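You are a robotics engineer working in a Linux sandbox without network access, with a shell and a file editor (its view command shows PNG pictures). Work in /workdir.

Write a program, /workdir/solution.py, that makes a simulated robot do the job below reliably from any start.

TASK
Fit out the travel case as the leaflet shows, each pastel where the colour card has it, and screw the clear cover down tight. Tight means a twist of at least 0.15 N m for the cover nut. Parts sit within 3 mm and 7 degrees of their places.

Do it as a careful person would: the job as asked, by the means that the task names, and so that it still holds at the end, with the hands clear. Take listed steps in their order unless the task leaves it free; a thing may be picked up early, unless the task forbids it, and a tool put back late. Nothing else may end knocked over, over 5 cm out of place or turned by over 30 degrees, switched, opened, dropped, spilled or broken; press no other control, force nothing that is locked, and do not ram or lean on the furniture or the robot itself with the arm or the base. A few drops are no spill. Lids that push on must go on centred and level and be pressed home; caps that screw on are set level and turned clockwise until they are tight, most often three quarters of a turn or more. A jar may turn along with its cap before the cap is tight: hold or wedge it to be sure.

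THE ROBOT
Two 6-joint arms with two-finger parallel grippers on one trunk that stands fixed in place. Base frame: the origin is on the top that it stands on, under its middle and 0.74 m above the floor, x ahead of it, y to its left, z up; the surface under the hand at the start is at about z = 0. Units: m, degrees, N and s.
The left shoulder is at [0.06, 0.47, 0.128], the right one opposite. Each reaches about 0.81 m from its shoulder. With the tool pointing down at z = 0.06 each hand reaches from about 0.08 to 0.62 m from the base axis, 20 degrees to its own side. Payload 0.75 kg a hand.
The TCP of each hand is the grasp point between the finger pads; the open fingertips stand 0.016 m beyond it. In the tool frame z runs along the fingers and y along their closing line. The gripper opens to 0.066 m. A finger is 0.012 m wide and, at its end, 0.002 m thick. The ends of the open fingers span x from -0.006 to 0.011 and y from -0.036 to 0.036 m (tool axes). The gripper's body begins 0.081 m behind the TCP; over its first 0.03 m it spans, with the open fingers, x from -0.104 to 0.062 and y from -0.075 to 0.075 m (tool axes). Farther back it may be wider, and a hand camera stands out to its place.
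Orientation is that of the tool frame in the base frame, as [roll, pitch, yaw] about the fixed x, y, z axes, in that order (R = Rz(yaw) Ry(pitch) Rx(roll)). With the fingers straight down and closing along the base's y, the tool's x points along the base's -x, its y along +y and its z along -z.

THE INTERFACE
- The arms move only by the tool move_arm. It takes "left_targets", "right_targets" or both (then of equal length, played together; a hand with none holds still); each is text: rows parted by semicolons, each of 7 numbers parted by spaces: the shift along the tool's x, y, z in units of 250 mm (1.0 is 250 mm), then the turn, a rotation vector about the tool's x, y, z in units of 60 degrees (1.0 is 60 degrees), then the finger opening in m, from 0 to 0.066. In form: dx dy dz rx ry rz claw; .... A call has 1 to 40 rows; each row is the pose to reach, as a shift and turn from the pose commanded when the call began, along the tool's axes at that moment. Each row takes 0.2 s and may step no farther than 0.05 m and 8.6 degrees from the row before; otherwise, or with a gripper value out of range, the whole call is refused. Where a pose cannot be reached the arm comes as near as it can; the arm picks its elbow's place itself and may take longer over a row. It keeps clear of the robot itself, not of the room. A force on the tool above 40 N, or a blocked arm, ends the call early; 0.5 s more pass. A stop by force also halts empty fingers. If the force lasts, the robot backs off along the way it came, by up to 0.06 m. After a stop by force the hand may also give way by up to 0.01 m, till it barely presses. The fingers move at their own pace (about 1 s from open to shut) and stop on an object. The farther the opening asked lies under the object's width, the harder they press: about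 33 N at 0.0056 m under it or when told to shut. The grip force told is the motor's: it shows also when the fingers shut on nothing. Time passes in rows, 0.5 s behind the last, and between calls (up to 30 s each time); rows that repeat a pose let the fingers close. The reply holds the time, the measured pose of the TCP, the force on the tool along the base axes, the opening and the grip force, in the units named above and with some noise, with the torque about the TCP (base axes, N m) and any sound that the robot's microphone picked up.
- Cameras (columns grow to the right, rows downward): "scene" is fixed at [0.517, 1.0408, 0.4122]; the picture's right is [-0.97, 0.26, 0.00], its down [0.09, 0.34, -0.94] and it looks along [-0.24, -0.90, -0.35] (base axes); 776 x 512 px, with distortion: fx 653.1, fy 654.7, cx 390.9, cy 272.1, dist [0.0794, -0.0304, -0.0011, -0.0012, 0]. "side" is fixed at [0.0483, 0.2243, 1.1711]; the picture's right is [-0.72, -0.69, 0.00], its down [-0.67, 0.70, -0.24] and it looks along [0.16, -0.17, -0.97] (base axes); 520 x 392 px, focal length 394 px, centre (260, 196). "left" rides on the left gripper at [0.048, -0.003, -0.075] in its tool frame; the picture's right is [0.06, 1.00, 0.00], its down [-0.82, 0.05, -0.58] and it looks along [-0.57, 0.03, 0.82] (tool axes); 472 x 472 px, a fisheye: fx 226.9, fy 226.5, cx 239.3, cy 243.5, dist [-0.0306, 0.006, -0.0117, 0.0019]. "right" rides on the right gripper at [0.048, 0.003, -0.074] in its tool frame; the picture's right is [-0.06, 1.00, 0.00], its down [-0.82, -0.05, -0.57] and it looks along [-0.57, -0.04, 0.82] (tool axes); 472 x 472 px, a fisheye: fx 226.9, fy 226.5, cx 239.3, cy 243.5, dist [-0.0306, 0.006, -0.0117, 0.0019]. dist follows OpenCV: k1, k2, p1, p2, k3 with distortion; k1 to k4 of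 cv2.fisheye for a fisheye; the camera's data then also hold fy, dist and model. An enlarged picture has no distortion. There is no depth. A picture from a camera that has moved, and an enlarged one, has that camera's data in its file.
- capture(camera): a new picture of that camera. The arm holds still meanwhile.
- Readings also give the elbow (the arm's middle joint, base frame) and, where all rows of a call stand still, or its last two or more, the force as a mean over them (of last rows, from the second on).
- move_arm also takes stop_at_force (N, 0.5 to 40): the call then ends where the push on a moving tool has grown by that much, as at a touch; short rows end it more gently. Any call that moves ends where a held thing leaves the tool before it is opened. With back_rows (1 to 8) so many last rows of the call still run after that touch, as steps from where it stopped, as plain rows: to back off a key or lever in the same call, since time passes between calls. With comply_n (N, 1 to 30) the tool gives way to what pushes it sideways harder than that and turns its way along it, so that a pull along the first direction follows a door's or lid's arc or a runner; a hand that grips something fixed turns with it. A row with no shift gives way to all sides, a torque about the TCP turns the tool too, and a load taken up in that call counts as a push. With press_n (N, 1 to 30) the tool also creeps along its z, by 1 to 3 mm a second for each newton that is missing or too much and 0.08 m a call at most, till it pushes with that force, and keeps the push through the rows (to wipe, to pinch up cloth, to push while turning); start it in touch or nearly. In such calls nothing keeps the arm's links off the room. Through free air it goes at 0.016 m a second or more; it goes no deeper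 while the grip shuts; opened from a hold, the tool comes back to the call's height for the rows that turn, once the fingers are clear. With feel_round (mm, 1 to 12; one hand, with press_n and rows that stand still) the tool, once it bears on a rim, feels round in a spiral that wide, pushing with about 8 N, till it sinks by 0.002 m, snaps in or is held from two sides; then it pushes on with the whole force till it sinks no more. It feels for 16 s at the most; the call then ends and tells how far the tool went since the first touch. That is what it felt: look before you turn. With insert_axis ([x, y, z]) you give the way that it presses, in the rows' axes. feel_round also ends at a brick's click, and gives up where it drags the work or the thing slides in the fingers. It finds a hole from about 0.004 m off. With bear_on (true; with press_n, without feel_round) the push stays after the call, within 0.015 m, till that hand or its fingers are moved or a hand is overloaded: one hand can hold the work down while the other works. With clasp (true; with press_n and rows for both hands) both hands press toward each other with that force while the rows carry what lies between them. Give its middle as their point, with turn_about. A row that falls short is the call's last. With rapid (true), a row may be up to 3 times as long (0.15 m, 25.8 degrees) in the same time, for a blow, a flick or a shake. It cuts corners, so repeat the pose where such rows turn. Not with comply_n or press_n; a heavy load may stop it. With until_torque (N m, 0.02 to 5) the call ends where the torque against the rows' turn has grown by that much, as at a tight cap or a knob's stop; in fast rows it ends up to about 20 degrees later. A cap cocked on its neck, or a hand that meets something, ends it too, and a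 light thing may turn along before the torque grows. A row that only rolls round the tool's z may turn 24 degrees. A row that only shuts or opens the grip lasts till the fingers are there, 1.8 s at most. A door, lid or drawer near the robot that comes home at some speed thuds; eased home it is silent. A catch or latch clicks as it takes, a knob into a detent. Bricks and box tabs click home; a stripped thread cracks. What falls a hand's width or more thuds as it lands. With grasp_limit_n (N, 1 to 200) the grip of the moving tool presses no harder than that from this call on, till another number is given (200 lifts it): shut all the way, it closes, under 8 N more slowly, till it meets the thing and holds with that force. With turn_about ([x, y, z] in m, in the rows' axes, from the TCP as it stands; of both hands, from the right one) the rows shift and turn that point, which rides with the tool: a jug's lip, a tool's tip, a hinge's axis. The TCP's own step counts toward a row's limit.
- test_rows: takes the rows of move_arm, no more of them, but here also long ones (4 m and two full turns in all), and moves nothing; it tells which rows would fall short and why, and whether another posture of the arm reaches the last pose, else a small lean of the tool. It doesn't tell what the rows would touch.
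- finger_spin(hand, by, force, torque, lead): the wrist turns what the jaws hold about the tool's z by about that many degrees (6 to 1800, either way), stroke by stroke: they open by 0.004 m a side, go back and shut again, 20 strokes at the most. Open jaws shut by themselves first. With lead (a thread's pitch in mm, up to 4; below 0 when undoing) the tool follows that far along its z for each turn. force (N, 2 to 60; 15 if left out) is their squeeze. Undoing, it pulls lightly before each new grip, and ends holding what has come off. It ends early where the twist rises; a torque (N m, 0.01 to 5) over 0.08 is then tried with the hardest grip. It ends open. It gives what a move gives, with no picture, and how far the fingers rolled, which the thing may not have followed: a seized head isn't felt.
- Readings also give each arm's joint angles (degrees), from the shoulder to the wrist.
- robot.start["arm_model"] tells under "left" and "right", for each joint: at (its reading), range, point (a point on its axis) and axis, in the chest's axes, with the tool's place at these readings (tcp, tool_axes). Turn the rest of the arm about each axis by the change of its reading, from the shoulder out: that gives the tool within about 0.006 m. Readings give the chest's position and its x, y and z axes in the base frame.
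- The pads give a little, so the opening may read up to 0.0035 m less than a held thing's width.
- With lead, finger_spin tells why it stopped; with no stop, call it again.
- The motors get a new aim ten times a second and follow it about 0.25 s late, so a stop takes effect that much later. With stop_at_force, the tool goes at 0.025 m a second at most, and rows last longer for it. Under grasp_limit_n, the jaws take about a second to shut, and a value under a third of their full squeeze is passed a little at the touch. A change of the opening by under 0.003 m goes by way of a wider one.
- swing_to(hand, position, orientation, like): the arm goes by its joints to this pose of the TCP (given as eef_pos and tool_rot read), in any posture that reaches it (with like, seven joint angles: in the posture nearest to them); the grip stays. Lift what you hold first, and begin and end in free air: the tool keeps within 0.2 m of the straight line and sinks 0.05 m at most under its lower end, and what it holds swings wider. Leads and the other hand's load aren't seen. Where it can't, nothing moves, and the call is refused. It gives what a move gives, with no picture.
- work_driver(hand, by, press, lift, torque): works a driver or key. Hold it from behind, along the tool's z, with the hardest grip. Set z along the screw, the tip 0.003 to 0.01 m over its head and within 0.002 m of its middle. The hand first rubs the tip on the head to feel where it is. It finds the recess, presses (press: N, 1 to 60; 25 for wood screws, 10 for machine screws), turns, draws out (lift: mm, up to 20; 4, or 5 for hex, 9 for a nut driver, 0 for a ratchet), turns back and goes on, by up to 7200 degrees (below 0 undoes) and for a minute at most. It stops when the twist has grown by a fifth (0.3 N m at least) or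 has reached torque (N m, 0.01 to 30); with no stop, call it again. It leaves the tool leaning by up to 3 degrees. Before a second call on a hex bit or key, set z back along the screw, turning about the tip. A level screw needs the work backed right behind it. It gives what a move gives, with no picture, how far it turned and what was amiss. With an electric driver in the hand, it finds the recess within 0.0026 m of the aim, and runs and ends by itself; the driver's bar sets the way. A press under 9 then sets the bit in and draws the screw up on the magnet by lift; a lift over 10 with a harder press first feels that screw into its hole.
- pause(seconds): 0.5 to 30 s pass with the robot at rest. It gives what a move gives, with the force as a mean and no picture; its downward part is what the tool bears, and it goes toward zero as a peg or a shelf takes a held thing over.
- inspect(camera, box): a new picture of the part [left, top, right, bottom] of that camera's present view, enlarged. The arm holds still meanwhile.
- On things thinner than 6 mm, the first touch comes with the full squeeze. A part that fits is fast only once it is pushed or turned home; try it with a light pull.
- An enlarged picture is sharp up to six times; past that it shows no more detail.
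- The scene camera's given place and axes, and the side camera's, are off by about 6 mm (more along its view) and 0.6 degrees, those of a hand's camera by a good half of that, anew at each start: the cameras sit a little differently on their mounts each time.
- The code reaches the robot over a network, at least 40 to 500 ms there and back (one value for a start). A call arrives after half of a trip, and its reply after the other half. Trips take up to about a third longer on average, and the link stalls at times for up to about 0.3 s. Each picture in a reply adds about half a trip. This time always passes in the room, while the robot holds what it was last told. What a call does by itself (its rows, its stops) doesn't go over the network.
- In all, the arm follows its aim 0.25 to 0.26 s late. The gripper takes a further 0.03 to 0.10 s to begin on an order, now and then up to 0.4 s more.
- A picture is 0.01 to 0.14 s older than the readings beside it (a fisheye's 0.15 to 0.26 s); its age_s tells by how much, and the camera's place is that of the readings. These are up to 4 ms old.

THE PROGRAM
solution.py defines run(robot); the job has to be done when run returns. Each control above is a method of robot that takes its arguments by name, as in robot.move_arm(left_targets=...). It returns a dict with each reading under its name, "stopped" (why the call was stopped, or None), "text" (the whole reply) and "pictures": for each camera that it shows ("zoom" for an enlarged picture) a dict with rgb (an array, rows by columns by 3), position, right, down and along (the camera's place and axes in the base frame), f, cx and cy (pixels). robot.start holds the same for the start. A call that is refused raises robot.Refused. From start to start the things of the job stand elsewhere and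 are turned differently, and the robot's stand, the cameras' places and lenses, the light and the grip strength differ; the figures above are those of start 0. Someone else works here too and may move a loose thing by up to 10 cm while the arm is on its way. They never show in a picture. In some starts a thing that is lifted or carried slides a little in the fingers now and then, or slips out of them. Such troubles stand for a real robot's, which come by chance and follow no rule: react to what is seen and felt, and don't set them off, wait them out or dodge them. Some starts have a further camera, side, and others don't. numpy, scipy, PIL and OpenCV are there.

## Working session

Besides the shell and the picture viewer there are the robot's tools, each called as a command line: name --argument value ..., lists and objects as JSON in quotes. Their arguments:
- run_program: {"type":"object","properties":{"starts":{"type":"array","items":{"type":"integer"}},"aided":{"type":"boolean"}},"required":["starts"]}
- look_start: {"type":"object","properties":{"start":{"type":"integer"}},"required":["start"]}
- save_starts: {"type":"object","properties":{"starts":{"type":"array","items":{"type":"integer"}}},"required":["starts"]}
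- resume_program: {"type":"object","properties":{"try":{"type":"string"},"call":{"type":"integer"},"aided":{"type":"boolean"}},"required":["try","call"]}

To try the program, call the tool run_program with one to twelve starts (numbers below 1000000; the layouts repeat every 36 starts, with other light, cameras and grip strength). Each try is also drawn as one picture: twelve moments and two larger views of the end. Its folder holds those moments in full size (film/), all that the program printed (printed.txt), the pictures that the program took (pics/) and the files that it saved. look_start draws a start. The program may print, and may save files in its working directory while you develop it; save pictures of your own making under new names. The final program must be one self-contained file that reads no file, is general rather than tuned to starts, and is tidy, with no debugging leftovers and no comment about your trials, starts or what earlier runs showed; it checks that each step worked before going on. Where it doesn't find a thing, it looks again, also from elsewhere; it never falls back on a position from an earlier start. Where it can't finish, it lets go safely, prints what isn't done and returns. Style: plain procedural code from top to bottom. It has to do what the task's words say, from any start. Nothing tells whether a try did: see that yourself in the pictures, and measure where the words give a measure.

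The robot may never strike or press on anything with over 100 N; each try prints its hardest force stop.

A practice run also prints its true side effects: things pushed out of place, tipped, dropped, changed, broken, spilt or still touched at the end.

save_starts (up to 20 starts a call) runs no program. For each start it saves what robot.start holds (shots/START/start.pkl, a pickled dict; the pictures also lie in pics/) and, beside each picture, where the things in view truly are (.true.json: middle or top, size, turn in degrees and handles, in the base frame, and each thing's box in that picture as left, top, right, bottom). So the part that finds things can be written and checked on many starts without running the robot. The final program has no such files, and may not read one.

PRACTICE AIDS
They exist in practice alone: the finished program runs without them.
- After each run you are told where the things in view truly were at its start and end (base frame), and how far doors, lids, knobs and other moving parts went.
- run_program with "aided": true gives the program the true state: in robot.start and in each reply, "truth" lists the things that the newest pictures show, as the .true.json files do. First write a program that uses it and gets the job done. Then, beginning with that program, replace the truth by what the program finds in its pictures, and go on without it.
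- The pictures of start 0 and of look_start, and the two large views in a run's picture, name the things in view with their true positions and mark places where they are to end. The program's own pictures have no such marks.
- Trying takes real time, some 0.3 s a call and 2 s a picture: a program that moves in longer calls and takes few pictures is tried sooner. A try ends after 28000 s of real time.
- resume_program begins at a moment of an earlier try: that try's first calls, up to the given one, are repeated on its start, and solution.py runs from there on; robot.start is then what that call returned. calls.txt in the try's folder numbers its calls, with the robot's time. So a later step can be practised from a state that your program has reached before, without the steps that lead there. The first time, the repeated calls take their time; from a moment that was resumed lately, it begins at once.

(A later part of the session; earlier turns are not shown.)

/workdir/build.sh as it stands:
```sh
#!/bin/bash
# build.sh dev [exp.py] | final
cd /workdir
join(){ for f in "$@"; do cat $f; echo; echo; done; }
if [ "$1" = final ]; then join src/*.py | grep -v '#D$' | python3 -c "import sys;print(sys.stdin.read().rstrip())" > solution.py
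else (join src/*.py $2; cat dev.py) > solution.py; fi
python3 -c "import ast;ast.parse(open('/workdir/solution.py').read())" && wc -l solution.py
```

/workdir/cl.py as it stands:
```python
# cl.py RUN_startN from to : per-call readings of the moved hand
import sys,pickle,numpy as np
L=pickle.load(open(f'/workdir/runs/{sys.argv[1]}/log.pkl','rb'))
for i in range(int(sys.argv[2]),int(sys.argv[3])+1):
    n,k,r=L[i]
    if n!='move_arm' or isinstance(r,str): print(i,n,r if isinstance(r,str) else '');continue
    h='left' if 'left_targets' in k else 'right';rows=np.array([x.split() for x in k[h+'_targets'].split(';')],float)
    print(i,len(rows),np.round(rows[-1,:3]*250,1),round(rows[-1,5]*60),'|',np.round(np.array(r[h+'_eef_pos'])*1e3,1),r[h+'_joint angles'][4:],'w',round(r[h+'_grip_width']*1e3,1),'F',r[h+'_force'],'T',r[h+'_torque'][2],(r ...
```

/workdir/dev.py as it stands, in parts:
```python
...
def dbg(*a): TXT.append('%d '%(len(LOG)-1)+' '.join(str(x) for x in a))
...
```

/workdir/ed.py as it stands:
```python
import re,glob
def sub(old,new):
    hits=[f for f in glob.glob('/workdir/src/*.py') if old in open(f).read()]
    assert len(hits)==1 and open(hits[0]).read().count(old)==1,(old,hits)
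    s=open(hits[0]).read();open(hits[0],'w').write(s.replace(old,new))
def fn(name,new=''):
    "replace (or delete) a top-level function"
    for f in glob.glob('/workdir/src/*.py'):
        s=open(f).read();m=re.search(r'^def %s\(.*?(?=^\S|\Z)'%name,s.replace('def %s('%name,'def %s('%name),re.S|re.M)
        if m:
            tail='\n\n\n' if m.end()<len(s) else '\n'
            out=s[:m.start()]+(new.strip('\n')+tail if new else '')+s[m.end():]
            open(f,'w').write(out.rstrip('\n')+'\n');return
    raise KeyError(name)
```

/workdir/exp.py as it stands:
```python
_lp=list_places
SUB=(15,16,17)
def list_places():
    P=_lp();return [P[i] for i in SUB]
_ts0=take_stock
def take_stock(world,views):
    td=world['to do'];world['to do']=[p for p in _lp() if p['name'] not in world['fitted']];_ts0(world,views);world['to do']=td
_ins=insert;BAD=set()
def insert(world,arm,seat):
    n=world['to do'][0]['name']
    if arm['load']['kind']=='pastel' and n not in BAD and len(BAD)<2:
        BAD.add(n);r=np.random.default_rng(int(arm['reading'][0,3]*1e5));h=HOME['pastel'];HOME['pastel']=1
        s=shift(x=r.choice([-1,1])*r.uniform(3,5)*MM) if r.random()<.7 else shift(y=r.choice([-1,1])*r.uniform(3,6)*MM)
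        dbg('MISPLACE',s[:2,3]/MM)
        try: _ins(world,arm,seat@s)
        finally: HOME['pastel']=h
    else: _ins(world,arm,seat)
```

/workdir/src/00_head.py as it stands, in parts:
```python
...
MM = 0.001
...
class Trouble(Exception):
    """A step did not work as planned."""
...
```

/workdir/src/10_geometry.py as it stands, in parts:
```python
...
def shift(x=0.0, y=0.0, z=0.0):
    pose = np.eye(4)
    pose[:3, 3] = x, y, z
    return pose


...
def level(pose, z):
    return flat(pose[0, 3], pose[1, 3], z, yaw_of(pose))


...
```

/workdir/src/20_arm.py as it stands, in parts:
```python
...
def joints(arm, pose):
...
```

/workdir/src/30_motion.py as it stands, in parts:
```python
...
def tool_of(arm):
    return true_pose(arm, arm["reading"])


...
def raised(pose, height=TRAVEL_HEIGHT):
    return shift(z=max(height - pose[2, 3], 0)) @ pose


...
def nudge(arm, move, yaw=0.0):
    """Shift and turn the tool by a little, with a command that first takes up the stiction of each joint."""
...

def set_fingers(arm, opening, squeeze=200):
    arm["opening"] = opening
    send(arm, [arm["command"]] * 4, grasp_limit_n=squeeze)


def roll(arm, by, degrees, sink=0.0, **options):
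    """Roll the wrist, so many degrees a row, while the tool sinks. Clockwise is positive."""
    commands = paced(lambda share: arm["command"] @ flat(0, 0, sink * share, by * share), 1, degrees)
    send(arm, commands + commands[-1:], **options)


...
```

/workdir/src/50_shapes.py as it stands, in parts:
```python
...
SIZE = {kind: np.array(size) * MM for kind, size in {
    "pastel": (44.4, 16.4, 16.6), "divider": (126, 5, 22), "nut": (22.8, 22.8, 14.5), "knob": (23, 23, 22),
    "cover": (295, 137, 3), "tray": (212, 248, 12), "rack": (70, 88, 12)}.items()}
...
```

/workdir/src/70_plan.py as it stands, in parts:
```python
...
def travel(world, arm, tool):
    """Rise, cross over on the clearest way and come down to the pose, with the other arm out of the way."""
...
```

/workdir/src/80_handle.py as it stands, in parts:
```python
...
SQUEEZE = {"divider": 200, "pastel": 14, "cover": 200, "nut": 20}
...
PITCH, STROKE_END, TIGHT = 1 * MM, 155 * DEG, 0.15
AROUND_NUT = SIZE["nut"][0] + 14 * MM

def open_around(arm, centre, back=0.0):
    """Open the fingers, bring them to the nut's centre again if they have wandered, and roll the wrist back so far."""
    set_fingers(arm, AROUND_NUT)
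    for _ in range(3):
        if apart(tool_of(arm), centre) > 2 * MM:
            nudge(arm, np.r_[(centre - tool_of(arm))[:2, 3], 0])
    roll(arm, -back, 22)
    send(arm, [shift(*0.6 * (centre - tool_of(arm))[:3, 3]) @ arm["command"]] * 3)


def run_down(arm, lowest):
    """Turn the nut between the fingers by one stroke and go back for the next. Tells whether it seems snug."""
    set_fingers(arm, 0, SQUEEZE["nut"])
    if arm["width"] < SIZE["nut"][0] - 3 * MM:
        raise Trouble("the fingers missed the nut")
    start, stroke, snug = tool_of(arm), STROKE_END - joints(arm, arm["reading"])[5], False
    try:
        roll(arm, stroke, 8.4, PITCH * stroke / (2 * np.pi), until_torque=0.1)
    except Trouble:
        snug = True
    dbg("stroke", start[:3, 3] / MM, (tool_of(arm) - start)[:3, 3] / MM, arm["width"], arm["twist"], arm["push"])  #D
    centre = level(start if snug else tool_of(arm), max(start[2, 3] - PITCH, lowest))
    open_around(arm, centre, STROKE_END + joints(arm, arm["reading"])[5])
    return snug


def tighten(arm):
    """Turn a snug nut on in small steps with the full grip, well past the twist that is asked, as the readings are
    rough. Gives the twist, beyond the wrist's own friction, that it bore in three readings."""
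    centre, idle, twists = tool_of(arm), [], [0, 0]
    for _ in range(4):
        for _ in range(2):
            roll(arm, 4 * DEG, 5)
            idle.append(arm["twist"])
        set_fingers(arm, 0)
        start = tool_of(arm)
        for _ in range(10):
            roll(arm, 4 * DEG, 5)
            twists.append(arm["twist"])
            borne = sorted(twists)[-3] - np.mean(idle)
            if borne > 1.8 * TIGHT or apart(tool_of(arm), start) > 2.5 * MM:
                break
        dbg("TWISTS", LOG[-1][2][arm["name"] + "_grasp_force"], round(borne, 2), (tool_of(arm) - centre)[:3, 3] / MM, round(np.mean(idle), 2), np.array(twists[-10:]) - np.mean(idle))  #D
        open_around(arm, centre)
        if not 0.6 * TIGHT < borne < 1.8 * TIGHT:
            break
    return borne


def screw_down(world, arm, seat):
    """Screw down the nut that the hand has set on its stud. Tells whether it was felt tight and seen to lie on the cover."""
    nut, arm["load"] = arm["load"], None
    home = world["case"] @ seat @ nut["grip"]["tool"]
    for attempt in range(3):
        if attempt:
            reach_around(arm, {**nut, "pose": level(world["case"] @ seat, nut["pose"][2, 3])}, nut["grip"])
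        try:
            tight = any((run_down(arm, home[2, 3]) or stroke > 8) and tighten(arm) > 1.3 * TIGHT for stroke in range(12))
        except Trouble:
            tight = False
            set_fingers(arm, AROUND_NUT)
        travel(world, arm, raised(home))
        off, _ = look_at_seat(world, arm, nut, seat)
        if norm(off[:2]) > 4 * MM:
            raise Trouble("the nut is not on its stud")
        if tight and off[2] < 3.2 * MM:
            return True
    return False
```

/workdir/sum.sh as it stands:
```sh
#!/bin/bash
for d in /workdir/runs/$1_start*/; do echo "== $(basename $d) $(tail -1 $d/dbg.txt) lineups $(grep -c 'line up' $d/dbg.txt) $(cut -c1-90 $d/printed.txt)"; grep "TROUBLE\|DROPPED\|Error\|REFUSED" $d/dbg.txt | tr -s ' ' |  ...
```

```bash
cd /workdir && python3 cl.py 027_start25 100 137 | tr -s ' ' | cut -c1-120; python3 cl.py 027_start25 199 214 | tr -s ' '| cut -c1-120;  python3 cl.py 027_start19 229 256 | tr -s ' '| cut -c1-120
```

```text
100 4 [-0.5 -3.6 5.2] 1 | [336.4 291.2 72. ] [-2.0, 60.8, 4.3] w 23.1 F [0.0, -0.3, 1.7] T 0.04 
101 3 [ 0.3 -0.3 3.1] 0 | [336.8 291.2 69.7] [-2.0, 60.3, 4.3] w 23.1 F [0.4, 0.1, 1.7] T 0.05 
102 3 [ 0.5 -0.4 2.2] 0 | [336.2 291.2 66.7] [-2.0, 59.7, 4.3] w 23.1 F [1.5, -0.1, 2.8] T -0.02 
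103 3 [ 0.3 -0.2 0.5] 0 | [335.4 291.8 66.2] [-2.0, 59.7, 4.3] w 23.1 F [2.2, -1.1, 1.3] T 0.0 
104 4 [-4.4 -0.4 -2.9] 0 | [335.5 291.7 65.7] [-2.0, 60.3, 4.3] w 23.1 F [-3.8, 2.6, -1.4] T 0.02 
105 3 [-0.5 -0.2 0.5] 0 | [335.8 291.7 64.7] [-2.0, 60.3, 4.3] w 23.1 F [-3.4, 2.7, 0.8] T 0.05 
106 3 [-0.4 -0.3 0.5] 0 | [336.2 291.2 63.8] [-2.0, 60.2, 4.3] w 23.1 F [-4.5, 2.0, 0.0] T 0.03 
107 4 [4.2 0.1 1.8] 0 | [337.1 290.4 63.3] [-2.0, 59.7, 4.3] w 23.1 F [3.3, -0.8, 3.6] T -0.02 
108 3 [ 1.1 -0.1 1. ] 0 | [337. 290.3 63.3] [-2.0, 59.5, 4.3] w 23.1 F [4.1, -2.6, 4.2] T 0.0 
109 3 [1.2 0. 1. ] 0 | [336.9 290.3 63.2] [-2.0, 59.2, 4.3] w 23.1 F [4.9, -2.0, 4.2] T 0.01 
110 3 [ 1.7 0.1 -2.1] 0 | [334.8 291.5 62.2] [-2.0, 59.3, 4.3] w 23.1 F [5.6, -1.9, -1.0] T -0.03 
111 5 [-0.1 2.1 9.8] 0 | [334.2 292.1 57.3] [-2.0, 57.8, 4.3] w 23.1 F [1.4, -0.7, 6.3] T 0.06 
112 4 [-1.1 -1.7 4.5] 0 | [334.3 292.1 57.2] [-2.0, 57.7, 4.3] w 23.1 F [-0.7, 2.2, 13.1] T -0.03 
113 4 [-5.7 -1.4 -3.3] 0 | [334.8 291.6 56.4] [-2.0, 58.2, 4.3] w 23.1 F [-6.4, 5.7, 9.6] T -0.04 
114 4 [-0. -0. 0.] 0 | [334.9 291.5 56.4] [-2.0, 58.2, 4.3] w 23.1 F [-7.4, 6.2, 11.3] T -0.04 
115 20 [-0. 0. 0.4] 159 | [337.4 290.4 55.8] [-2.3, 57.9, -154.5] w 23.1 F [-3.7, 3.8, 6.1] T 0.12 
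116 4 [0. 0. 0.] 0 | [337.8 290.7 55.7] [-2.5, 57.8, -154.5] w 37.1 F [1.9, -0.6, 0.3] T -0.03 
117 16 [0. 0. 0.] 51 | [336.9 288.4 52.4] [-2.2, 57.4, 154.4] w 37.1 F [1.0, -0.8, 0.1] T -0.02 
118 3 [-1. -0.9 -1.7] 0 | [336.6 288.6 52.4] [-2.2, 57.5, 154.4] w 37.1 F [0.6, -1.3, -0.4] T 0.0 
119 4 [ 0. -0. 0.] 0 | [336.5 289.2 52.3] [-2.1, 57.5, 154.4] w 22.8 F [3.2, -1.2, -0.6] T -0.01 
120 38 [ 0. -0. 0.9] -51 | [337.9 289.7 52.3] [-2.2, 57.3, -154.7] w 22.4 F [2.7, -1.4, -0.1] T 0.07 
121 4 [0. 0. 0.] 0 | [337.6 289.4 52.2] [-2.1, 57.3, -155.0] w 36.7 F [0.8, -0.8, -0.1] T 0.02 
122 16 [0. 0. 0.] 50 | [336.5 290. 52.2] [-2.1, 57.5, 154.6] w 36.7 F [0.4, -0.5, -0.6] T -0.04 
123 3 [ 0.6 -0.6 0.5] 0 | [336.4 290. 52.3] [-2.1, 57.6, 154.6] w 36.7 F [-0.9, -0.4, 0.0] T -0.01 
124 4 [ 0. -0. 0.] 0 | [335.8 289.7 52.3] [-2.1, 57.8, 154.7] w 22.4 F [-2.8, 1.5, -0.9] T -0.04 
125 38 [ 0. -0. 0.9] -50 | [337.5 289.6 51.6] [-2.3, 57.4, -154.6] w 22.4 F [1.4, 0.8, 1.9] T 0.11 
126 4 [0. 0. 0.] 0 | [337.4 289.2 51.6] [-2.2, 57.4, -155.0] w 37.4 F [-0.2, -0.7, 0.4] T 0.04 
127 16 [0. 0. 0.] 50 | [337.3 288.5 51.7] [-2.0, 57.3, 154.3] w 37.4 F [1.0, 0.4, 0.2] T -0.07 
128 3 [-0.5 -0.4 0.3] 0 | [337.3 288.6 51.7] [-2.0, 57.3, 154.3] w 37.4 F [0.3, -0.3, -0.7] T -0.02 
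129 4 [0. 0. 0.] 0 | [337.6 288.8 51.7] [-2.1, 57.2, 154.2] w 23.1 F [0.8, -1.3, -0.1] T 0.05 
130 38 [ 0. -0. 0.9] -51 | [337.6 289.5 50.5] [-2.2, 57.1, -154.4] w 22.4 F [0.7, -0.3, 0.8] T 0.11 
131 4 [ 0. -0. 0.] 0 | [337.5 289.2 50.5] [-2.1, 57.1, -154.8] w 36.7 F [0.4, -1.2, -0.3] T 0.01 
132 16 [ 0. -0. 0.] 51 | [337.6 289.3 50.5] [-2.2, 57.1, 154.0] w 36.7 F [0.1, 0.5, 0.1] T -0.09 
133 3 [-0.1 -0.1 -0.4] 0 | [337.3 289.6 50.5] [-2.1, 57.2, 154.0] w 36.7 F [-0.1, -0.9, 0.3] T -0.06 
134 4 [0. 0. 0.] 0 | [336.7 289.6 50.7] [-2.0, 57.4, 154.5] w 23.1 F [-0.3, 0.4, 0.2] T 0.01 
135 38 [ 0. -0. 0.9] -50 | [337.4 289.7 50.1] [-2.2, 57.2, -154.6] w 23.1 F [0.1, -1.1, 1.6] T 0.08 
136 4 [-0. -0. 0.] 0 | [337.3 289.4 50.1] [-2.1, 57.2, -155.2] w 37.1 F [-1.4, 0.6, 0.6] T 0.02 
137 16 [-0. -0. 0.] 50 | [338.1 288.7 49.9] [-2.1, 56.8, 154.4] w 37.1 F [1.2, 0.3, 1.3] T -0.01 
199 4 [-0. 0. 0.] 0 | [337.4 271.4 49.5] [-2.6, 58.1, 136.6] w 0.0 F [-0.5, 0.4, 1.1] T 0.04 
200 4 [-0. 0. 0.] 0 | [332. 268. 50.2] [-2.2, 58.8, 136.5] w 36.4 F [-4.3, 1.7, 4.2] T 0.05 
201 6 [ -0.8 -0.4 -42.9] 0 | [331.9 268.5 84.4] [-2.2, 64.8, 136.3] w 37.1 F [-0.8, -0.8, -3.2] T 0.05 
202 swing_to 
203 23 [-26.1 -8. 13.2] 128 | [337.4 290.2 87.4] [-1.8, 63.3, 4.3] w 37.1 F [4.3, -3.5, 0.5] T 0.04 
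204 capture 
205 10 [ 24.2 -18.9 -0.3] -30 | [308.2 289. 88.1] [-21.8, 46.3, 59.6] w 66.0 F [4.0, -2.0, 0.0] T 0.0 
206 capture 
207 8 [-26.3 2. 23.9] 30 | [337.3 291.9 76.2] [-2.0, 61.4, 3.9] w 34.0 F [-4.6, 2.1, -0.3] T 0.03 
208 5 [ 3.7 -3.5 8.2] 0 | [338.8 290.6 71.6] [-2.0, 59.8, 4.4] w 34.0 F [1.4, 0.3, 1.9] T -0.07 
209 4 [ 1.1 -0.5 4. ] 0 | [337.2 291.3 67.7] [-2.0, 59.0, 4.6] w 34.0 F [0.9, -0.3, 1.6] T -0.05 
210 4 [-0.2 -0.3 4. ] 1 | [336.7 290.5 62.5] [-2.0, 58.2, 4.3] w 34.0 F [0.2, 0.8, 1.6] T 0.01 
211 4 [-0.3 3.4 4.1] 0 | [337.5 290.1 59.5] [-2.0, 57.7, 3.9] w 34.0 F [1.3, -1.4, 2.3] T 0.11 
212 3 [0.3 0.2 3.2] 0 | [336.9 290.3 56.9] [-2.0, 57.2, 3.8] w 34.0 F [0.0, -0.6, 2.4] T 0.1 
213 3 [-0. 0.3 1.7] 0 | [337. 290.7 54.2] [-2.0, 56.7, 3.7] w 34.0 F [0.3, -1.2, 2.3] T 0.08 
214 4 [-0. 0. 0.] 0 | [337.1 291. 54. ] [-2.0, 56.6, 3.4] w 22.8 F [-0.6, -0.2, 4.5] T -0.02 
229 3 [-0.7 0.8 -0.6] 0 | [336.8 -34.7 48.4] [-4.2, 75.5, -154.1] w 36.7 F [3.9, 5.6, -0.3] T -0.07 
230 4 [-0. 0. 0.] 0 | [337.2 -35.4 47.9] [-4.1, 75.3, -154.4] w 22.8 F [1.3, 2.5, -0.1] T -0.02 
231 38 [0. 0. 0.9] -51 | [336.4 -34.8 47.7] [-4.0, 75.2, 150.9] w 22.8 F [-1.9, 0.0, 0.2] T -0.08 d): the torque grew by
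232 4 [0. 0. 0.] 0 | [333.8 -34. 47.8] [-4.1, 75.4, 150.8] w 37.0 F [1.4, 1.1, 0.5] T 0.03 
233 4 [-1.4 6. 3.5] 0 | [337.8 -35.9 47.9] [-4.1, 75.2, 150.5] w 37.0 F [-3.1, -6.2, 0.4] T -0.09 
234 15 [0. 0. 0.] 54 | [344.1 -36.4 47.8] [-4.1, 74.8, -155.7] w 37.0 F [0.6, 1.7, 0.8] T -0.06 
235 3 [-3.1 -2.8 -1.2] 0 | [344. -36.4 47.6] [-4.1, 74.8, -155.7] w 36.7 F [3.3, 3.4, 3.0] T 0.04 
236 2 [0. 0. 0.] 4 | [342.6 -36.7 47.6] [-4.2, 75.0, -151.8] w 36.7 F [3.1, 3.6, 4.0] T 0.09 
237 2 [ 0. 0. -0.] 4 | [341.4 -36.4 47.8] [-4.2, 75.2, -147.7] w 36.7 F [3.3, 2.7, 5.9] T 0.08 
238 4 [ 0. 0. -0.] 0 | [339.3 -35.1 47.6] [-4.0, 74.9, -147.7] w 22.6 F [3.3, 5.9, 4.2] T 0.0 
239 2 [ 0. 0. -0.] 4 | [339.4 -35.2 47.6] [-4.1, 74.9, -144.0] w 22.6 F [2.7, 2.6, 1.8] T 0.05 
240 2 [ 0. 0. -0.] 4 | [339.5 -35.4 47.6] [-4.1, 74.9, -139.8] w 22.6 F [3.2, 1.6, 2.8] T 0.06 
241 2 [0. 0. 0.] 4 | [339.5 -35.6 47.6] [-4.2, 74.9, -135.9] w 22.6 F [1.4, 2.8, 1.9] T 0.06 
242 2 [ 0. 0. -0.] 4 | [339.5 -35.7 47.8] [-4.2, 74.9, -131.8] w 22.3 F [-0.1, -0.7, 0.2] T 0.08 
243 2 [0. 0. 0.] 4 | [339.5 -35.9 47.8] [-4.2, 74.9, -127.9] w 22.3 F [0.1, 0.6, 1.3] T 0.07 
244 2 [-0. 0. -0.] 4 | [339.5 -36.1 47.8] [-4.2, 74.9, -123.9] w 22.3 F [0.9, -0.1, 1.0] T 0.09 
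245 2 [ 0. -0. -0.] 4 | [339.7 -36.4 47.7] [-4.2, 74.9, -120.0] w 22.3 F [2.5, 4.1, 4.6] T 0.13 
246 2 [0. 0. 0.] 4 | [339.7 -36.5 47.7] [-4.2, 74.9, -116.2] w 22.3 F [2.7, 4.5, 4.6] T 0.17 
247 2 [0. 0. 0.] 4 | [339.7 -36.7 47.7] [-4.3, 74.9, -111.7] w 22.3 F [-0.8, -2.6, 0.8] T 0.16 
248 2 [ 0. -0. 0.] 4 | [339.7 -36.7 47.7] [-4.3, 74.9, -107.9] w 22.3 F [1.3, 1.7, 3.4] T 0.17 
249 4 [ 0. 0. -0.] 0 | [340.1 -37. 47.8] [-4.3, 75.0, -107.8] w 37.2 F [-0.3, -1.3, -0.3] T 0.07 
250 5 [ 7.9 -1.7 1.4] 0 | [342.2 -35.4 47.7] [-4.2, 75.5, -108.2] w 37.2 F [-6.8, -7.5, -0.2] T -0.06 
251 3 [2. 0.6 0.1] 0 | [343.5 -35.8 48. ] [-4.1, 75.5, -108.4] w 37.2 F [-5.5, -7.0, 0.6] T -0.04 
252 2 [-0. 0. -0.] 0 | [344.5 -36.6 48.1] [-4.1, 75.5, -108.4] w 37.2 F [-3.9, -4.2, 0.8] T -0.07 
253 3 [-0.3 -0. 0.3] 0 | [345.3 -36.6 48. ] [-4.1, 75.5, -108.4] w 37.2 F [-3.0, -5.5, 0.7] T -0.08 
254 4 [-0. 0. -0.] 0 | [346.9 -37.7 47.6] [-4.2, 75.6, -108.5] w 19.0 F [-5.6, -7.6, 2.7] T 0.09 
255 4 [-0. 0. -0.] 0 | [347.9 -37.4 47.8] [-4.3, 75.4, -108.5] w 37.0 F [-1.3, -3.3, 1.1] T -0.02 
256 6 [ 3.8 0.7 -47. ] 0 | [346.4 -38.4 79.1] [-4.1, 81.0, -108.8] w 37.0 F [0.0, -0.5, -3.0] T -0.07 
```

```bash
cd /workdir && cat > /tmp/e.py <<'EOF'
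import sys; sys.path.insert(0,'/workdir')
from ed import *
fn('open_around','''
def shut_on_nut(arm, squeeze):
    set_fingers(arm, 0, squeeze)
    if arm["width"] < SIZE["nut"][0] - 3 * MM:
        raise Trouble("the fingers missed the nut")
    return tool_of(arm)
''')
sub('''def set_fingers(arm''','''def steer(arm, goal):
    """Bring the tool back to the goal's position if it has wandered off."""
    for _ in range(3):
        off = (goal - tool_of(arm))[:3, 3]
        if norm(off) > 1.7 * MM:
            nudge(arm, 0.7 * off)


def set_fingers(arm''')
fn('run_down','''
def run_down(arm, height):
    """Turn the nut between the fingers by one stroke and go back for the next. Tells whether it seems snug."""
    start = shut_on_nut(arm, SQUEEZE["nut"])
    stroke, snug = STROKE_END - joints(arm, arm["reading"])[5], False
    try:
        roll(arm, stroke, 8.4, PITCH * stroke / (2 * np.pi), until_torque=0.1)
    except Trouble:
        snug = True
    dbg("stroke", start[:3, 3] / MM, (tool_of(arm) - start)[:3, 3] / MM, arm["width"], arm["twist"], arm["push"])  #D
    centre, relief = level(start if snug else tool_of(arm), height), 0.5 * MM * max(arm["push"], 0)
    set_fingers(arm, AROUND_NUT)
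    if snug:
        steer(arm, centre)
    roll(arm, -STROKE_END - joints(arm, arm["reading"])[5], 22, -relief)
    steer(arm, centre)
    return snug
''')
sub('''        set_fingers(arm, 0)
        start = tool_of(arm)
        for _ in range(10):''','''        start = shut_on_nut(arm, 200)
        for _ in range(10):''')
sub('''        open_around(arm, centre)
        if not 0.6''','''        set_fingers(arm, AROUND_NUT)
        steer(arm, centre)
        if not 0.6''')
sub('''    home = world["case"] @ seat @ nut["grip"]["tool"]
''','''    hold = world["case"] @ seat @ shift(z=4 * MM)
    tool = hold @ nut["grip"]["tool"]
''')
sub('level(world["case"] @ seat, nut["pose"][2, 3])}','hold}')
sub('run_down(arm, home[2, 3])','run_down(arm, tool[2, 3])')
sub('travel(world, arm, raised(home))','travel(world, arm, raised(tool))')
sub('''    """Screw down the nut that the hand has set on its stud. Tells whether it was felt tight and seen to lie on the cover."""''',
'''    """Screw down the nut that the hand has set on its stud, with the fingertips well above the cover. Tells whether it
    was felt to be tight and seen to lie on the cover."""''')
sub('round(borne, 2), (tool_of(arm) - centre)[:3, 3] / MM,','round(borne, 2), round(tool_of(arm)[2, 3] / MM, 1), (tool_of(arm) - centre)[:2, 3] / MM,')
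sub('np.array(twists[-10:]) - np.mean(idle))','np.array(twists[-1 - _:]) - np.mean(idle))')
EOF
python3 /tmp/e.py; ./build.sh dev exp.py; sed -n '/--- screwing/,$p' src/80_handle.py
```

```text
1570 solution.py
# ---------------------------------------------------------------- screwing

PITCH, STROKE_END, TIGHT = 1 * MM, 155 * DEG, 0.15
AROUND_NUT = SIZE["nut"][0] + 14 * MM


def shut_on_nut(arm, squeeze):
    set_fingers(arm, 0, squeeze)
    if arm["width"] < SIZE["nut"][0] - 3 * MM:
        raise Trouble("the fingers missed the nut")
    return tool_of(arm)


def run_down(arm, height):
    """Turn the nut between the fingers by one stroke and go back for the next. Tells whether it seems snug."""
    start = shut_on_nut(arm, SQUEEZE["nut"])
    stroke, snug = STROKE_END - joints(arm, arm["reading"])[5], False
    try:
        roll(arm, stroke, 8.4, PITCH * stroke / (2 * np.pi), until_torque=0.1)
    except Trouble:
        snug = True
    dbg("stroke", start[:3, 3] / MM, (tool_of(arm) - start)[:3, 3] / MM, arm["width"], arm["twist"], arm["push"])  #D
    centre, relief = level(start if snug else tool_of(arm), height), 0.5 * MM * max(arm["push"], 0)
    set_fingers(arm, AROUND_NUT)
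    if snug:
        steer(arm, centre)
    roll(arm, -STROKE_END - joints(arm, arm["reading"])[5], 22, -relief)
    steer(arm, centre)
    return snug


def tighten(arm):
    """Turn a snug nut on in small steps with the full grip, well past the twist that is asked, as the readings are
    rough. Gives the twist, beyond the wrist's own friction, that it bore in three readings."""
    centre, idle, twists = tool_of(arm), [], [0, 0]
    for _ in range(4):
        for _ in range(2):
            roll(arm, 4 * DEG, 5)
            idle.append(arm["twist"])
        start = shut_on_nut(arm, 200)
        for _ in range(10):
            roll(arm, 4 * DEG, 5)
            twists.append(arm["twist"])
            borne = sorted(twists)[-3] - np.mean(idle)
            if borne > 1.8 * TIGHT or apart(tool_of(arm), start) > 2.5 * MM:
                break
        dbg("TWISTS", LOG[-1][2][arm["name"] + "_grasp_force"], round(borne, 2), round(tool_of(arm)[2, 3] / MM, 1), (tool_of(arm) - centre)[:2, 3] / MM, round(np.mean(idle), 2), np.array(twists[-1 - _:]) - np.mean(idle))  #D
        set_fingers(arm, AROUND_NUT)
        steer(arm, centre)
        if not 0.6 * TIGHT < borne < 1.8 * TIGHT:
            break
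    return borne


def screw_down(world, arm, seat):
    """Screw down the nut that the hand has set on its stud, with the fingertips well above the cover. Tells whether it
    was felt to be tight and seen to lie on the cover."""
    nut, arm["load"] = arm["load"], None
    hold = world["case"] @ seat @ shift(z=4 * MM)
    tool = hold @ nut["grip"]["tool"]
    for attempt in range(3):
        if attempt:
            reach_around(arm, {**nut, "pose": hold}, nut["grip"])
        try:
            tight = any((run_down(arm, tool[2, 3]) or stroke > 8) and tighten(arm) > 1.3 * TIGHT for stroke in range(12))
        except Trouble:
            tight = False
            set_fingers(arm, AROUND_NUT)
        travel(world, arm, raised(tool))
        off, _ = look_at_seat(world, arm, nut, seat)
        if norm(off[:2]) > 4 * MM:
            raise Trouble("the nut is not on its stud")
        if tight and off[2] < 3.2 * MM:
            return True
    return False
```

run_program --starts '[20,23,30,25,19]' --aided true

```text
start 20: the program ran to its end; ended at 764 s after 350 calls; force stops 0; side effects: none; picture: runs/028_start20/film.png
truly, at the start (base frame, m): case divider middle [0.196, 0.05, 0.015], turned 0.0 degrees; case divider middle [0.23, 0.05, 0.015], turned 0.0 degrees; case divider middle [0.264, 0.05, 0.015], turned 0.0 degrees; yellow half stick middle [0.269, -0.16, 0.012], turned 95.0 degrees; orange half stick middle [0.483, -0.272, 0.008], turned 115.0 degrees; red half stick middle [0.495, -0.344, 0.008], turned -149.0 degrees; pink half stick middle [0.496, -0.125, 0.008], turned -34.0 degrees; purple half stick middle [0.125, 0.038, 0.008], turned 85.0 degrees; blue half stick middle [0.556, -0.379, 0.008], turned -165.0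 degrees; teal half stick middle [0.497, -0.184, 0.008], turned 145.0 degrees; green half stick middle [0.138, -0.247, 0.008], turned 94.0 degrees; brown half stick middle [0.22, -0.05, 0.008], turned -136.0 degrees; white half stick middle [0.506, -0.061, 0.008], turned -169.0 degrees; grey half stick middle [0.298, -0.466, 0.008], turned 16.0 degrees; black half stick middle [0.402, -0.267, 0.012], turned -135.0 degrees; clear case cover middle [0.363, 0.428, 0.011], turned -118.0 degrees
truly, at the end (base frame, m): case divider middle [0.196, 0.05, 0.015], turned 0.0 degrees; case divider middle [0.23, 0.05, 0.015], turned 0.0 degrees; case divider middle [0.264, 0.05, 0.015], turned 0.0 degrees; yellow half stick middle [0.269, -0.16, 0.012], turned 95.0 degrees; orange half stick middle [0.483, -0.272, 0.008], turned 115.0 degrees; red half stick middle [0.495, -0.344, 0.008], turned -149.0 degrees; pink half stick middle [0.496, -0.125, 0.008], turned -34.0 degrees; purple half stick middle [0.125, 0.038, 0.008], turned 85.0 degrees; blue half stick middle [0.556, -0.379, 0.008], turned -165.0 degrees; teal half stick middle [0.497, -0.184, 0.008], turned 145.0 degrees; green half stick middle [0.138, -0.247, 0.008], turned 94.0 degrees; brown half stick middle [0.22, -0.05, 0.008], turned -136.0 degrees; white half stick middle [0.506, -0.061, 0.008], turned -169.0 degrees; grey half stick middle [0.298, -0.466, 0.008], turned 16.0 degrees; black half stick middle [0.402, -0.267, 0.012], turned -135.0 degrees; clear case cover middle [0.386, 0.051, 0.041], turned -90.0 degrees

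start 23: the program ran to its end; ended at 791 s after 342 calls; force stops 0; side effects: none; picture: runs/028_start23/film.png
truly, at the start (base frame, m): case divider middle [0.196, 0.1, 0.015], turned 0.0 degrees; case divider middle [0.23, 0.1, 0.015], turned 0.0 degrees; case divider middle [0.264, 0.1, 0.015], turned 0.0 degrees; yellow half stick middle [0.242, -0.047, 0.008], turned -57.0 degrees; orange half stick middle [0.177, -0.324, 0.008], turned -142.0 degrees; red half stick middle [0.112, 0.015, 0.008], turned 20.0 degrees; pink half stick middle [0.509, -0.178, 0.008], turned 116.0 degrees; purple half stick middle [0.266, -0.395, 0.008], turned 127.0 degrees; blue half stick middle [0.349, -0.265, 0.012], turned -83.0 degrees; teal half stick middle [0.52, -0.29, 0.008], turned 46.0 degrees; green half stick middle [0.498, -0.076, 0.008], turned -59.0 degrees; brown half stick middle [0.111, -0.135, 0.008], turned -178.0 degrees; white half stick middle [0.338, -0.169, 0.012], turned -55.0 degrees; grey half stick middle [0.271, -0.207, 0.012], turned -113.0 degrees; black half stick middle [0.146, -0.238, 0.008], turned -170.0 degrees; clear case cover middle [0.368, 0.463, 0.011], turned -149.0 degrees
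truly, at the end (base frame, m): case divider middle [0.196, 0.1, 0.015], turned 0.0 degrees; case divider middle [0.23, 0.1, 0.015], turned 0.0 degrees; case divider middle [0.264, 0.1, 0.015], turned 0.0 degrees; yellow half stick middle [0.242, -0.047, 0.008], turned -57.0 degrees; orange half stick middle [0.177, -0.324, 0.008], turned -142.0 degrees; red half stick middle [0.112, 0.015, 0.008], turned 20.0 degrees; pink half stick middle [0.509, -0.178, 0.008], turned 116.0 degrees; purple half stick middle [0.266, -0.395, 0.008], turned 127.0 degrees; blue half stick middle [0.349, -0.265, 0.012], turned -83.0 degrees; teal half stick middle [0.52, -0.29, 0.008], turned 46.0 degrees; green half stick middle [0.498, -0.076, 0.008], turned -59.0 degrees; brown half stick middle [0.111, -0.135, 0.008], turned -178.0 degrees; white half stick middle [0.338, -0.169, 0.012], turned -55.0 degrees; grey half stick middle [0.271, -0.207, 0.012], turned -113.0 degrees; black half stick middle [0.146, -0.238, 0.008], turned -170.0 degrees; clear case cover middle [0.386, 0.1, 0.041], turned -90.0 degrees

start 30: the program ran to its end; ended at 904 s after 419 calls; force stops 0; side effects: none; picture: runs/028_start30/film.png
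truly, at the start (base frame, m): case divider middle [0.196, 0.1, 0.015], turned 0.0 degrees; case divider middle [0.23, 0.1, 0.015], turned 0.0 degrees; case divider middle [0.264, 0.1, 0.015], turned 0.0 degrees; yellow half stick middle [0.118, -0.159, 0.008], turned -88.0 degrees; orange half stick middle [0.371, -0.389, 0.008], turned 109.0 degrees; red half stick middle [0.16, -0.051, 0.008], turned -98.0 degrees; pink half stick middle [0.387, -0.138, 0.012], turned -160.0 degrees; purple half stick middle [0.064, -0.089, 0.008], turned 173.0 degrees; blue half stick middle [0.51, -0.381, 0.008], turned -49.0 degrees; teal half stick middle [0.496, -0.145, 0.008], turned -106.0 degrees; green half stick middle [0.408, -0.222, 0.012], turned 82.0 degrees; brown half stick middle [0.168, -0.263, 0.008], turned 19.0 degrees; white half stick middle [0.505, 0.0, 0.008], turned 161.0 degrees; grey half stick middle [0.098, 0.066, 0.008], turned -143.0 degrees; black half stick middle [0.33, -0.246, 0.012], turned -162.0 degrees; clear case cover middle [0.297, 0.437, 0.011], turned 159.0 degrees
truly, at the end (base frame, m): case divider middle [0.196, 0.1, 0.015], turned 0.0 degrees; case divider middle [0.23, 0.1, 0.015], turned 0.0 degrees; case divider middle [0.264, 0.1, 0.015], turned 0.0 degrees; yellow half stick middle [0.118, -0.159, 0.008], turned -88.0 degrees; orange half stick middle [0.371, -0.389, 0.008], turned 109.0 degrees; red half stick middle [0.16, -0.051, 0.008], turned -98.0 degrees; pink half stick middle [0.387, -0.138, 0.012], turned -160.0 degrees; purple half stick middle [0.064, -0.089, 0.008], turned 173.0 degrees; blue half stick middle [0.51, -0.381, 0.008], turned -49.0 degrees; teal half stick middle [0.496, -0.145, 0.008],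 turned -106.0 degrees; green half stick middle [0.408, -0.222, 0.012], turned 82.0 degrees; brown half stick middle [0.168, -0.263, 0.008], turned 19.0 degrees; white half stick middle [0.505, 0.0, 0.008], turned 161.0 degrees; grey half stick middle [0.098, 0.066, 0.008], turned -143.0 degrees; black half stick middle [0.33, -0.246, 0.012], turned -162.0 degrees; clear case cover middle [0.386, 0.101, 0.041], turned 90.0 degrees

start 25: the program ran to its end; ended at 629 s after 287 calls; force stops 0; side effects: none; picture: runs/028_start25/film.png
truly, at the start (base frame, m): case divider middle [0.146, 0.15, 0.015], turned 0.0 degrees; case divider middle [0.18, 0.15, 0.015], turned 0.0 degrees; case divider middle [0.214, 0.15, 0.015], turned 0.0 degrees; yellow half stick middle [0.446, 0.106, 0.008], turned 70.0 degrees; orange half stick middle [0.081, -0.326, 0.008], turned -112.0 degrees; red half stick middle [0.238, -0.168, 0.012], turned 30.0 degrees; pink half stick middle [0.338, -0.344, 0.008], turned -81.0 degrees; purple half stick middle [0.431, -0.203, 0.008], turned 52.0 degrees; blue half stick middle [0.224, -0.257, 0.012], turned -77.0 degrees; teal half stick middle [0.344, -0.202, 0.012], turned -26.0 degrees; green half stick middle [0.318, -0.067, 0.012], turned 117.0 degrees; brown half stick middle [0.454, -0.042, 0.008], turned 139.0 degrees; white half stick middle [0.46, -0.296, 0.008], turned 131.0 degrees; grey half stick middle [0.182, 0.061, 0.008], turned -173.0 degrees; black half stick middle [0.125, -0.177, 0.008], turned -110.0 degrees; clear case cover middle [0.251, 0.533, 0.011], turned -67.0 degrees
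truly, at the end (base frame, m): case divider middle [0.146, 0.15, 0.015], turned 0.0 degrees; case divider middle [0.18, 0.15, 0.015], turned 0.0 degrees; case divider middle [0.214, 0.15, 0.015], turned 0.0 degrees; yellow half stick middle [0.446, 0.106, 0.008], turned 70.0 degrees; orange half stick middle [0.081, -0.326, 0.008], turned -112.0 degrees; red half stick middle [0.238, -0.168, 0.012], turned 30.0 degrees; pink half stick middle [0.338, -0.344, 0.008], turned -81.0 degrees; purple half stick middle [0.431, -0.203, 0.008], turned 52.0 degrees; blue half stick middle [0.224, -0.257, 0.012], turned -77.0 degrees; teal half stick middle [0.344, -0.202, 0.012], turned -26.0 degrees; green half stick middle [0.318, -0.067, 0.012], turned 117.0 degrees; brown half stick middle [0.454, -0.042, 0.008], turned 139.0 degrees; white half stick middle [0.46, -0.296, 0.008], turned 131.0 degrees; grey half stick middle [0.182, 0.061, 0.008], turned -173.0 degrees; black half stick middle [0.125, -0.177, 0.008], turned -110.0 degrees; clear case cover middle [0.334, 0.15, 0.041], turned -90.0 degrees

start 19: the program ran to its end; ended at 752 s after 321 calls; force stops 0; side effects: none; picture: runs/028_start19/film.png
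truly, at the start (base frame, m): case divider middle [0.146, 0.1, 0.015], turned 0.0 degrees; case divider middle [0.18, 0.1, 0.015], turned 0.0 degrees; case divider middle [0.214, 0.1, 0.015], turned 0.0 degrees; yellow half stick middle [0.469, -0.002, 0.008], turned 115.0 degrees; orange half stick middle [0.287, -0.12, 0.012], turned 48.0 degrees; red half stick middle [0.079, 0.07, 0.008], turned -178.0 degrees; pink half stick middle [0.128, -0.084, 0.008], turned 96.0 degrees; purple half stick middle [0.051, -0.136, 0.008], turned -9.0 degrees; blue half stick middle [0.453, -0.098, 0.008], turned 161.0 degrees; teal half stick middle [0.47, -0.356, 0.008], turned -77.0 degrees; green half stick middle [0.278, -0.412, 0.008], turned 153.0 degrees; brown half stick middle [0.186, -0.013, 0.008], turned -53.0 degrees; white half stick middle [0.214, -0.151, 0.012], turned -150.0 degrees; grey half stick middle [0.453, -0.24, 0.008], turned 170.0 degrees; black half stick middle [0.346, -0.138, 0.012], turned 15.0 degrees; clear case cover middle [0.356, 0.457, 0.011], turned -93.0 degrees
truly, at the end (base frame, m): case divider middle [0.146, 0.1, 0.015], turned 0.0 degrees; case divider middle [0.18, 0.1, 0.015], turned 0.0 degrees; case divider middle [0.214, 0.1, 0.015], turned 0.0 degrees; yellow half stick middle [0.469, -0.002, 0.008], turned 115.0 degrees; orange half stick middle [0.287, -0.12, 0.012], turned 48.0 degrees; red half stick middle [0.079, 0.07, 0.008], turned -178.0 degrees; pink half stick middle [0.128, -0.084, 0.008], turned 96.0 degrees; purple half stick middle [0.051, -0.136, 0.008], turned -9.0 degrees; blue half stick middle [0.453, -0.098, 0.008], turned 161.0 degrees; teal half stick middle [0.47, -0.356, 0.008], turned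 -77.0 degrees; green half stick middle [0.278, -0.412, 0.008], turned 153.0 degrees; brown half stick middle [0.186, -0.013, 0.008], turned -53.0 degrees; white half stick middle [0.214, -0.151, 0.012], turned -150.0 degrees; grey half stick middle [0.453, -0.24, 0.008], turned 170.0 degrees; black half stick middle [0.346, -0.138, 0.012], turned 15.0 degrees; clear case cover middle [0.336, 0.1, 0.041], turned -90.0 degrees
```

```bash
cd /workdir; ./sum.sh 028; for s in 20 23 30 25 19; do echo == $s $(grep -c stroke runs/028_start$s/dbg.txt); grep "TWISTS\|SEAT nut\|LEFT nut\|left the tool" runs/028_start$s/dbg.txt | tr -s ' ' | cut -c1-130; done; grep stroke runs/028_start30/dbg.txt | tr -s ' '
```

```text
== 028_start19 321 real time 609 cpu 37 lineups 3 
== 028_start20 350 real time 637 cpu 38 lineups 3 
== 028_start23 342 real time 646 cpu 39 lineups 3 
== 028_start25 287 real time 543 cpu 36 lineups 3 
== 028_start30 419 real time 710 cpu 36 lineups 3 
== 20 16
110 LEFT nut 6.6
160 TWISTS 21.6 0.15 55.8 [-2.05 -2.04] 0.07 [ 0.08 -0.09 0.05 0.13 0.16 0.15 0.15 0.26 -0.04 0.11]
170 TWISTS 21.2 0.26 56.2 [-3.37 -0.18] 0.07 [0.1 0.16 0.32 0.28 0.26 0.09]
179 TWISTS 21.8 0.26 56.1 [-2.38 0.01] 0.07 [0.1 0.21 0.24 0.26 0.24]
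193 TWISTS 20.7 0.26 57.2 [ 0.99 -0.5 ] 0.07 [0.04 0.14 0.19 0.18 0.19 0.14 0.11 0.12 0.01 0.13]
202 SEAT nut 0.8 [0.39 0.08 0.86 0. 0.04 0.01]
251 LEFT nut 7.3
308 TWISTS 21.3 0.18 56.4 [ 0.72 -2. ] 0.06 [0.11 0.08 0.04 0.17 0.17 0.17 0.22 0.18 0.17 0.07]
318 TWISTS 20.8 0.19 56.6 [ 2.07 -4.8 ] 0.06 [0.14 0.16 0.19 0.11 0.17 0.11]
329 TWISTS 20.5 0.23 57.1 [ 0.39 -3.12] 0.06 [0.2 0.25 0.23 0.26 0.1 ]
340 TWISTS 21.0 0.25 56.7 [-0.65 -1.85] 0.06 [0.13 0.16 0.25 0.21 0.26]
349 SEAT nut 0.83 [ 0.51 1.33 1. -0.63 -0.19 -0.02]
== 23 16
105 LEFT nut 6.7
151 TWISTS 23.1 0.21 56.6 [-1.16 -2.6 ] 0.06 [0.29 0.21 0.25 0.17 0.11 0.17]
162 TWISTS 22.9 0.25 55.5 [1.69 4.92] 0.07 [0.25 0.21 0.25 0.2 0.14 0.1 ]
173 TWISTS 23.0 0.25 56.9 [-2.4 -1.17] 0.07 [0.17 0.24 0.24 0.2 0.18]
181 TWISTS 23.2 0.27 56.6 [-1.01 -0.36] 0.08 [0.15 0.26 0.29 0.28]
189 SEAT nut 0.74 [ 0.71 -0.38 1.78 -0.53 0.29 0.01]
238 LEFT nut 7.2
293 TWISTS 22.5 0.25 58.3 [3.18 0.04] 0.03 [0.11 0.17 0.17 0.23 0.27 0.32 0.25 0.25 0.1 ]
306 TWISTS 23.3 0.26 59.7 [ 3.12 -1.26] 0.04 [0.16 0.18 0.28 0.24 0.22 0.14]
319 TWISTS 22.8 0.27 60.2 [ 1.63 -2.09] 0.05 [0.13 0.23 0.29 0.27 0.23 0.13]
331 TWISTS 23.2 0.26 56.1 [-0.26 -3.52] 0.06 [0.17 0.22 0.16 0.13 0.22]
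341 SEAT nut 0.79 [ 0.06 0.75 0.25 -0.21 -0.65 -0.01]
== 30 19
108 LEFT nut 6.0
152 TWISTS 22.8 0.08 55.7 [-0.1 -2.7] 0.08 [0.15 0.12 0.08 0.03]
167 TWISTS 23.3 -0.06 57.3 [ 0.32 -2.7 ] 0.1 [-0.06 -0.01 -0.07 0.08]
182 TWISTS 23.0 0.09 55.8 [-0.6 -2.4] 0.08 [ 0.12 -0.05 0.01 0.09 0.14]
191 TWISTS 22.3 0.13 55.9 [-2.92 -1.92] 0.06 [ 0.13 -0.07 -0.01 0.03 0.12]
201 TWISTS 23.0 0.13 55.9 [-4.45 -0.43] 0.06 [0.11 0.03 0.03]
213 TWISTS 22.9 0.15 55.0 [-4.02 2.18] 0.07 [0.07 0.08 0.11 0.15 0.18 0. ]
230 TWISTS 22.9 0.16 55.9 [-0.49 -2.5 ] 0.06 [0.15 0.23 0.17 0.04 0.04 0.14]
238 TWISTS 23.0 0.15 55.5 [-2.29 -3.7 ] 0.07 [ 0.14 -0.03 -0.02 0.04]
248 TWISTS 23.1 0.2 55.7 [-1.87 0.1 ] 0.06 [0.05 0.17 0.29 0.2 0.12]
260 TWISTS 23.1 0.23 53.9 [-2.61 0.08] 0.07 [0.05 0.13 0.18 0.25 0.23 0.22 0.13]
270 SEAT nut 0.84 [ 0.81 -1.08 0.76 -0. -0.28 -0. ]
318 LEFT nut 6.8
366 TWISTS 22.9 0.16 58.4 [3.69 0.14] 0.07 [0.14 0.16 0.19 0.17 0.15 0.11 0.03]
377 TWISTS 22.9 0.18 58.4 [ 2.41 -0.05] 0.06 [0.08 0.14 0.22 0.18]
393 TWISTS 22.7 0.2 57.0 [0.39 2.24] 0.05 [0.08 0.03 0.08 0.2 0.2 0.19 0.15 0.12 0.08 0.06]
410 TWISTS 23.0 0.25 60.3 [ 2.03 -0.39] 0.05 [0.22 0.17 0.15 0.08 0.03 0.05 0.19 0.3 0.25 0.26]
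418 SEAT nut 0.81 [ 1.34 1.03 -0. -0.43 0.03 -0.01]
== 25 16
108 LEFT nut 7.2
158 TWISTS 24.4 0.28 56.8 [-0.08 0.4 ] 0.04 [0.17 0.24 0.28 0.23 0.2 0.1 0.11 0.17 0.28 0.29]
165 SEAT nut 0.81 [-1.24 1.04 1.3 -0.68 -0.35 0. ]
191 LEFT nut 6.6
245 TWISTS 24.8 0.24 58.6 [-1.32 -3.77] 0.06 [0.09 0.12 0.18 0.26 0.24 0.23 0.09]
258 TWISTS 24.9 0.26 59.3 [-2.25 -2.07] 0.04 [0.11 0.19 0.25 0.27 0.21 0.1 ]
271 TWISTS 24.3 0.27 59.5 [-2.04 -1.28] 0.04 [-0.03 0.22 0.27 0.26 0.24 0.09]
278 TWISTS 24.9 0.27 57.2 [ 0.6 -0.79] 0.04 [0.13]
286 SEAT nut 0.87 [-0.26 -0.52 0.12 -0.12 -1.04 0.01]
== 19 16
133 LEFT nut 6.0
185 TWISTS 32.9 0.24 58.0 [-1.95 -3.46] 0.04 [0.23 0.21 0.09 0.14 0.24 0.21 0.25 0.25 0.03 0.11]
196 TWISTS 33.0 0.29 56.3 [-2.05 -0.74] 0.05 [0.17 0.22 0.3 0.3 0.29]
205 SEAT nut 0.79 [ 1.33 0.99 0.23 -0.38 -0.36 -0. ]
236 LEFT nut 6.7
285 TWISTS 32.7 0.22 55.8 [ 3.01 -1.59] 0.06 [0.03 0.13 0.17 0.22 0.23 0.26 0.15]
298 TWISTS 33.1 0.23 55.4 [ 4.67 -3.75] 0.07 [0.11 0.13 0.23 0.18 0.28 0.16]
312 TWISTS 32.5 0.28 55.9 [ 0.73 -1.69] 0.07 [0.11 0.12 0.15 0.19 0.26 0.33 0.35]
320 SEAT nut 0.77 [-0.64 0.84 1.29 -0.48 -0.16 0. ]
110 stroke [386.48 235.99 57.83] [ 0.29 -0.2 -0.61] 0.023 0.12 3.6
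115 stroke [387.85 234.86 56.9 ] [ 1.21 1.01 -0.9 ] 0.023 0.11 0.0
119 stroke [388.67 235.17 56.21] [ 0.29 0.7 -0.81] 0.0225 0.11 -0.4
125 stroke [388.35 235.95 56.58] [ 0.09 -0.3 -0.5 ] 0.0225 0.13 -0.4
129 stroke [388.75 234.56 56.99] [ 0.22 0.9 -0.6 ] 0.0225 -0.03 -0.6
133 stroke [388.86 233.66 56.7 ] [ 0.6 1.7 -0.82] 0.0225 0.11 0.2
137 stroke [388.65 234.76 55.99] [ 0.01 0.4 -0.7 ] 0.0225 0.12 0.4
142 stroke [388.53 234.15 57.37] [-0.5 2.29 -0.32] 0.0225 -0.14 0.1
155 stroke [388.3 232.04 55.65] [-4.42 -3.92 0.02] 0.02 -0.2 0.2
171 stroke [387.71 232.93 56.15] [-7.92 -3.73 0.32] 0.0155 -0.08 0.9
219 stroke [387.92 234.6 55.83] [-0.28 0.3 -0.19] 0.0225 -0.14 -0.6
320 stroke [385.01 -42. 58.1 ] [ 0.51 1.01 -0.3 ] 0.0225 0.07 3.4
327 stroke [385.85 -40.89 59.79] [ 0.87 1. -0.73] 0.0225 0.09 2.6
333 stroke [386.6 -40.3 56.39] [-2.07 -0.71 -0.87] 0.0225 0.11 3.9
337 stroke [385.02 -40.49 55.62] [-0.5 -0.01 -0.7 ] 0.0225 0.12 2.4
341 stroke [384.53 -40.5 56.22] [ 0. 0.3 -0.49] 0.023 0.08 1.8
345 stroke [384.64 -40.29 56.13] [-0.12 0.09 -0.52] 0.0231 0.09 -0.9
349 stroke [384.53 -40.4 56.02] [-0.11 0.2 -0.6 ] 0.0225 0.1 5.2
353 stroke [383.64 -40.91 56.2 ] [ 0.79 0.42 -0.17] 0.0225 -0.19 1.4
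```

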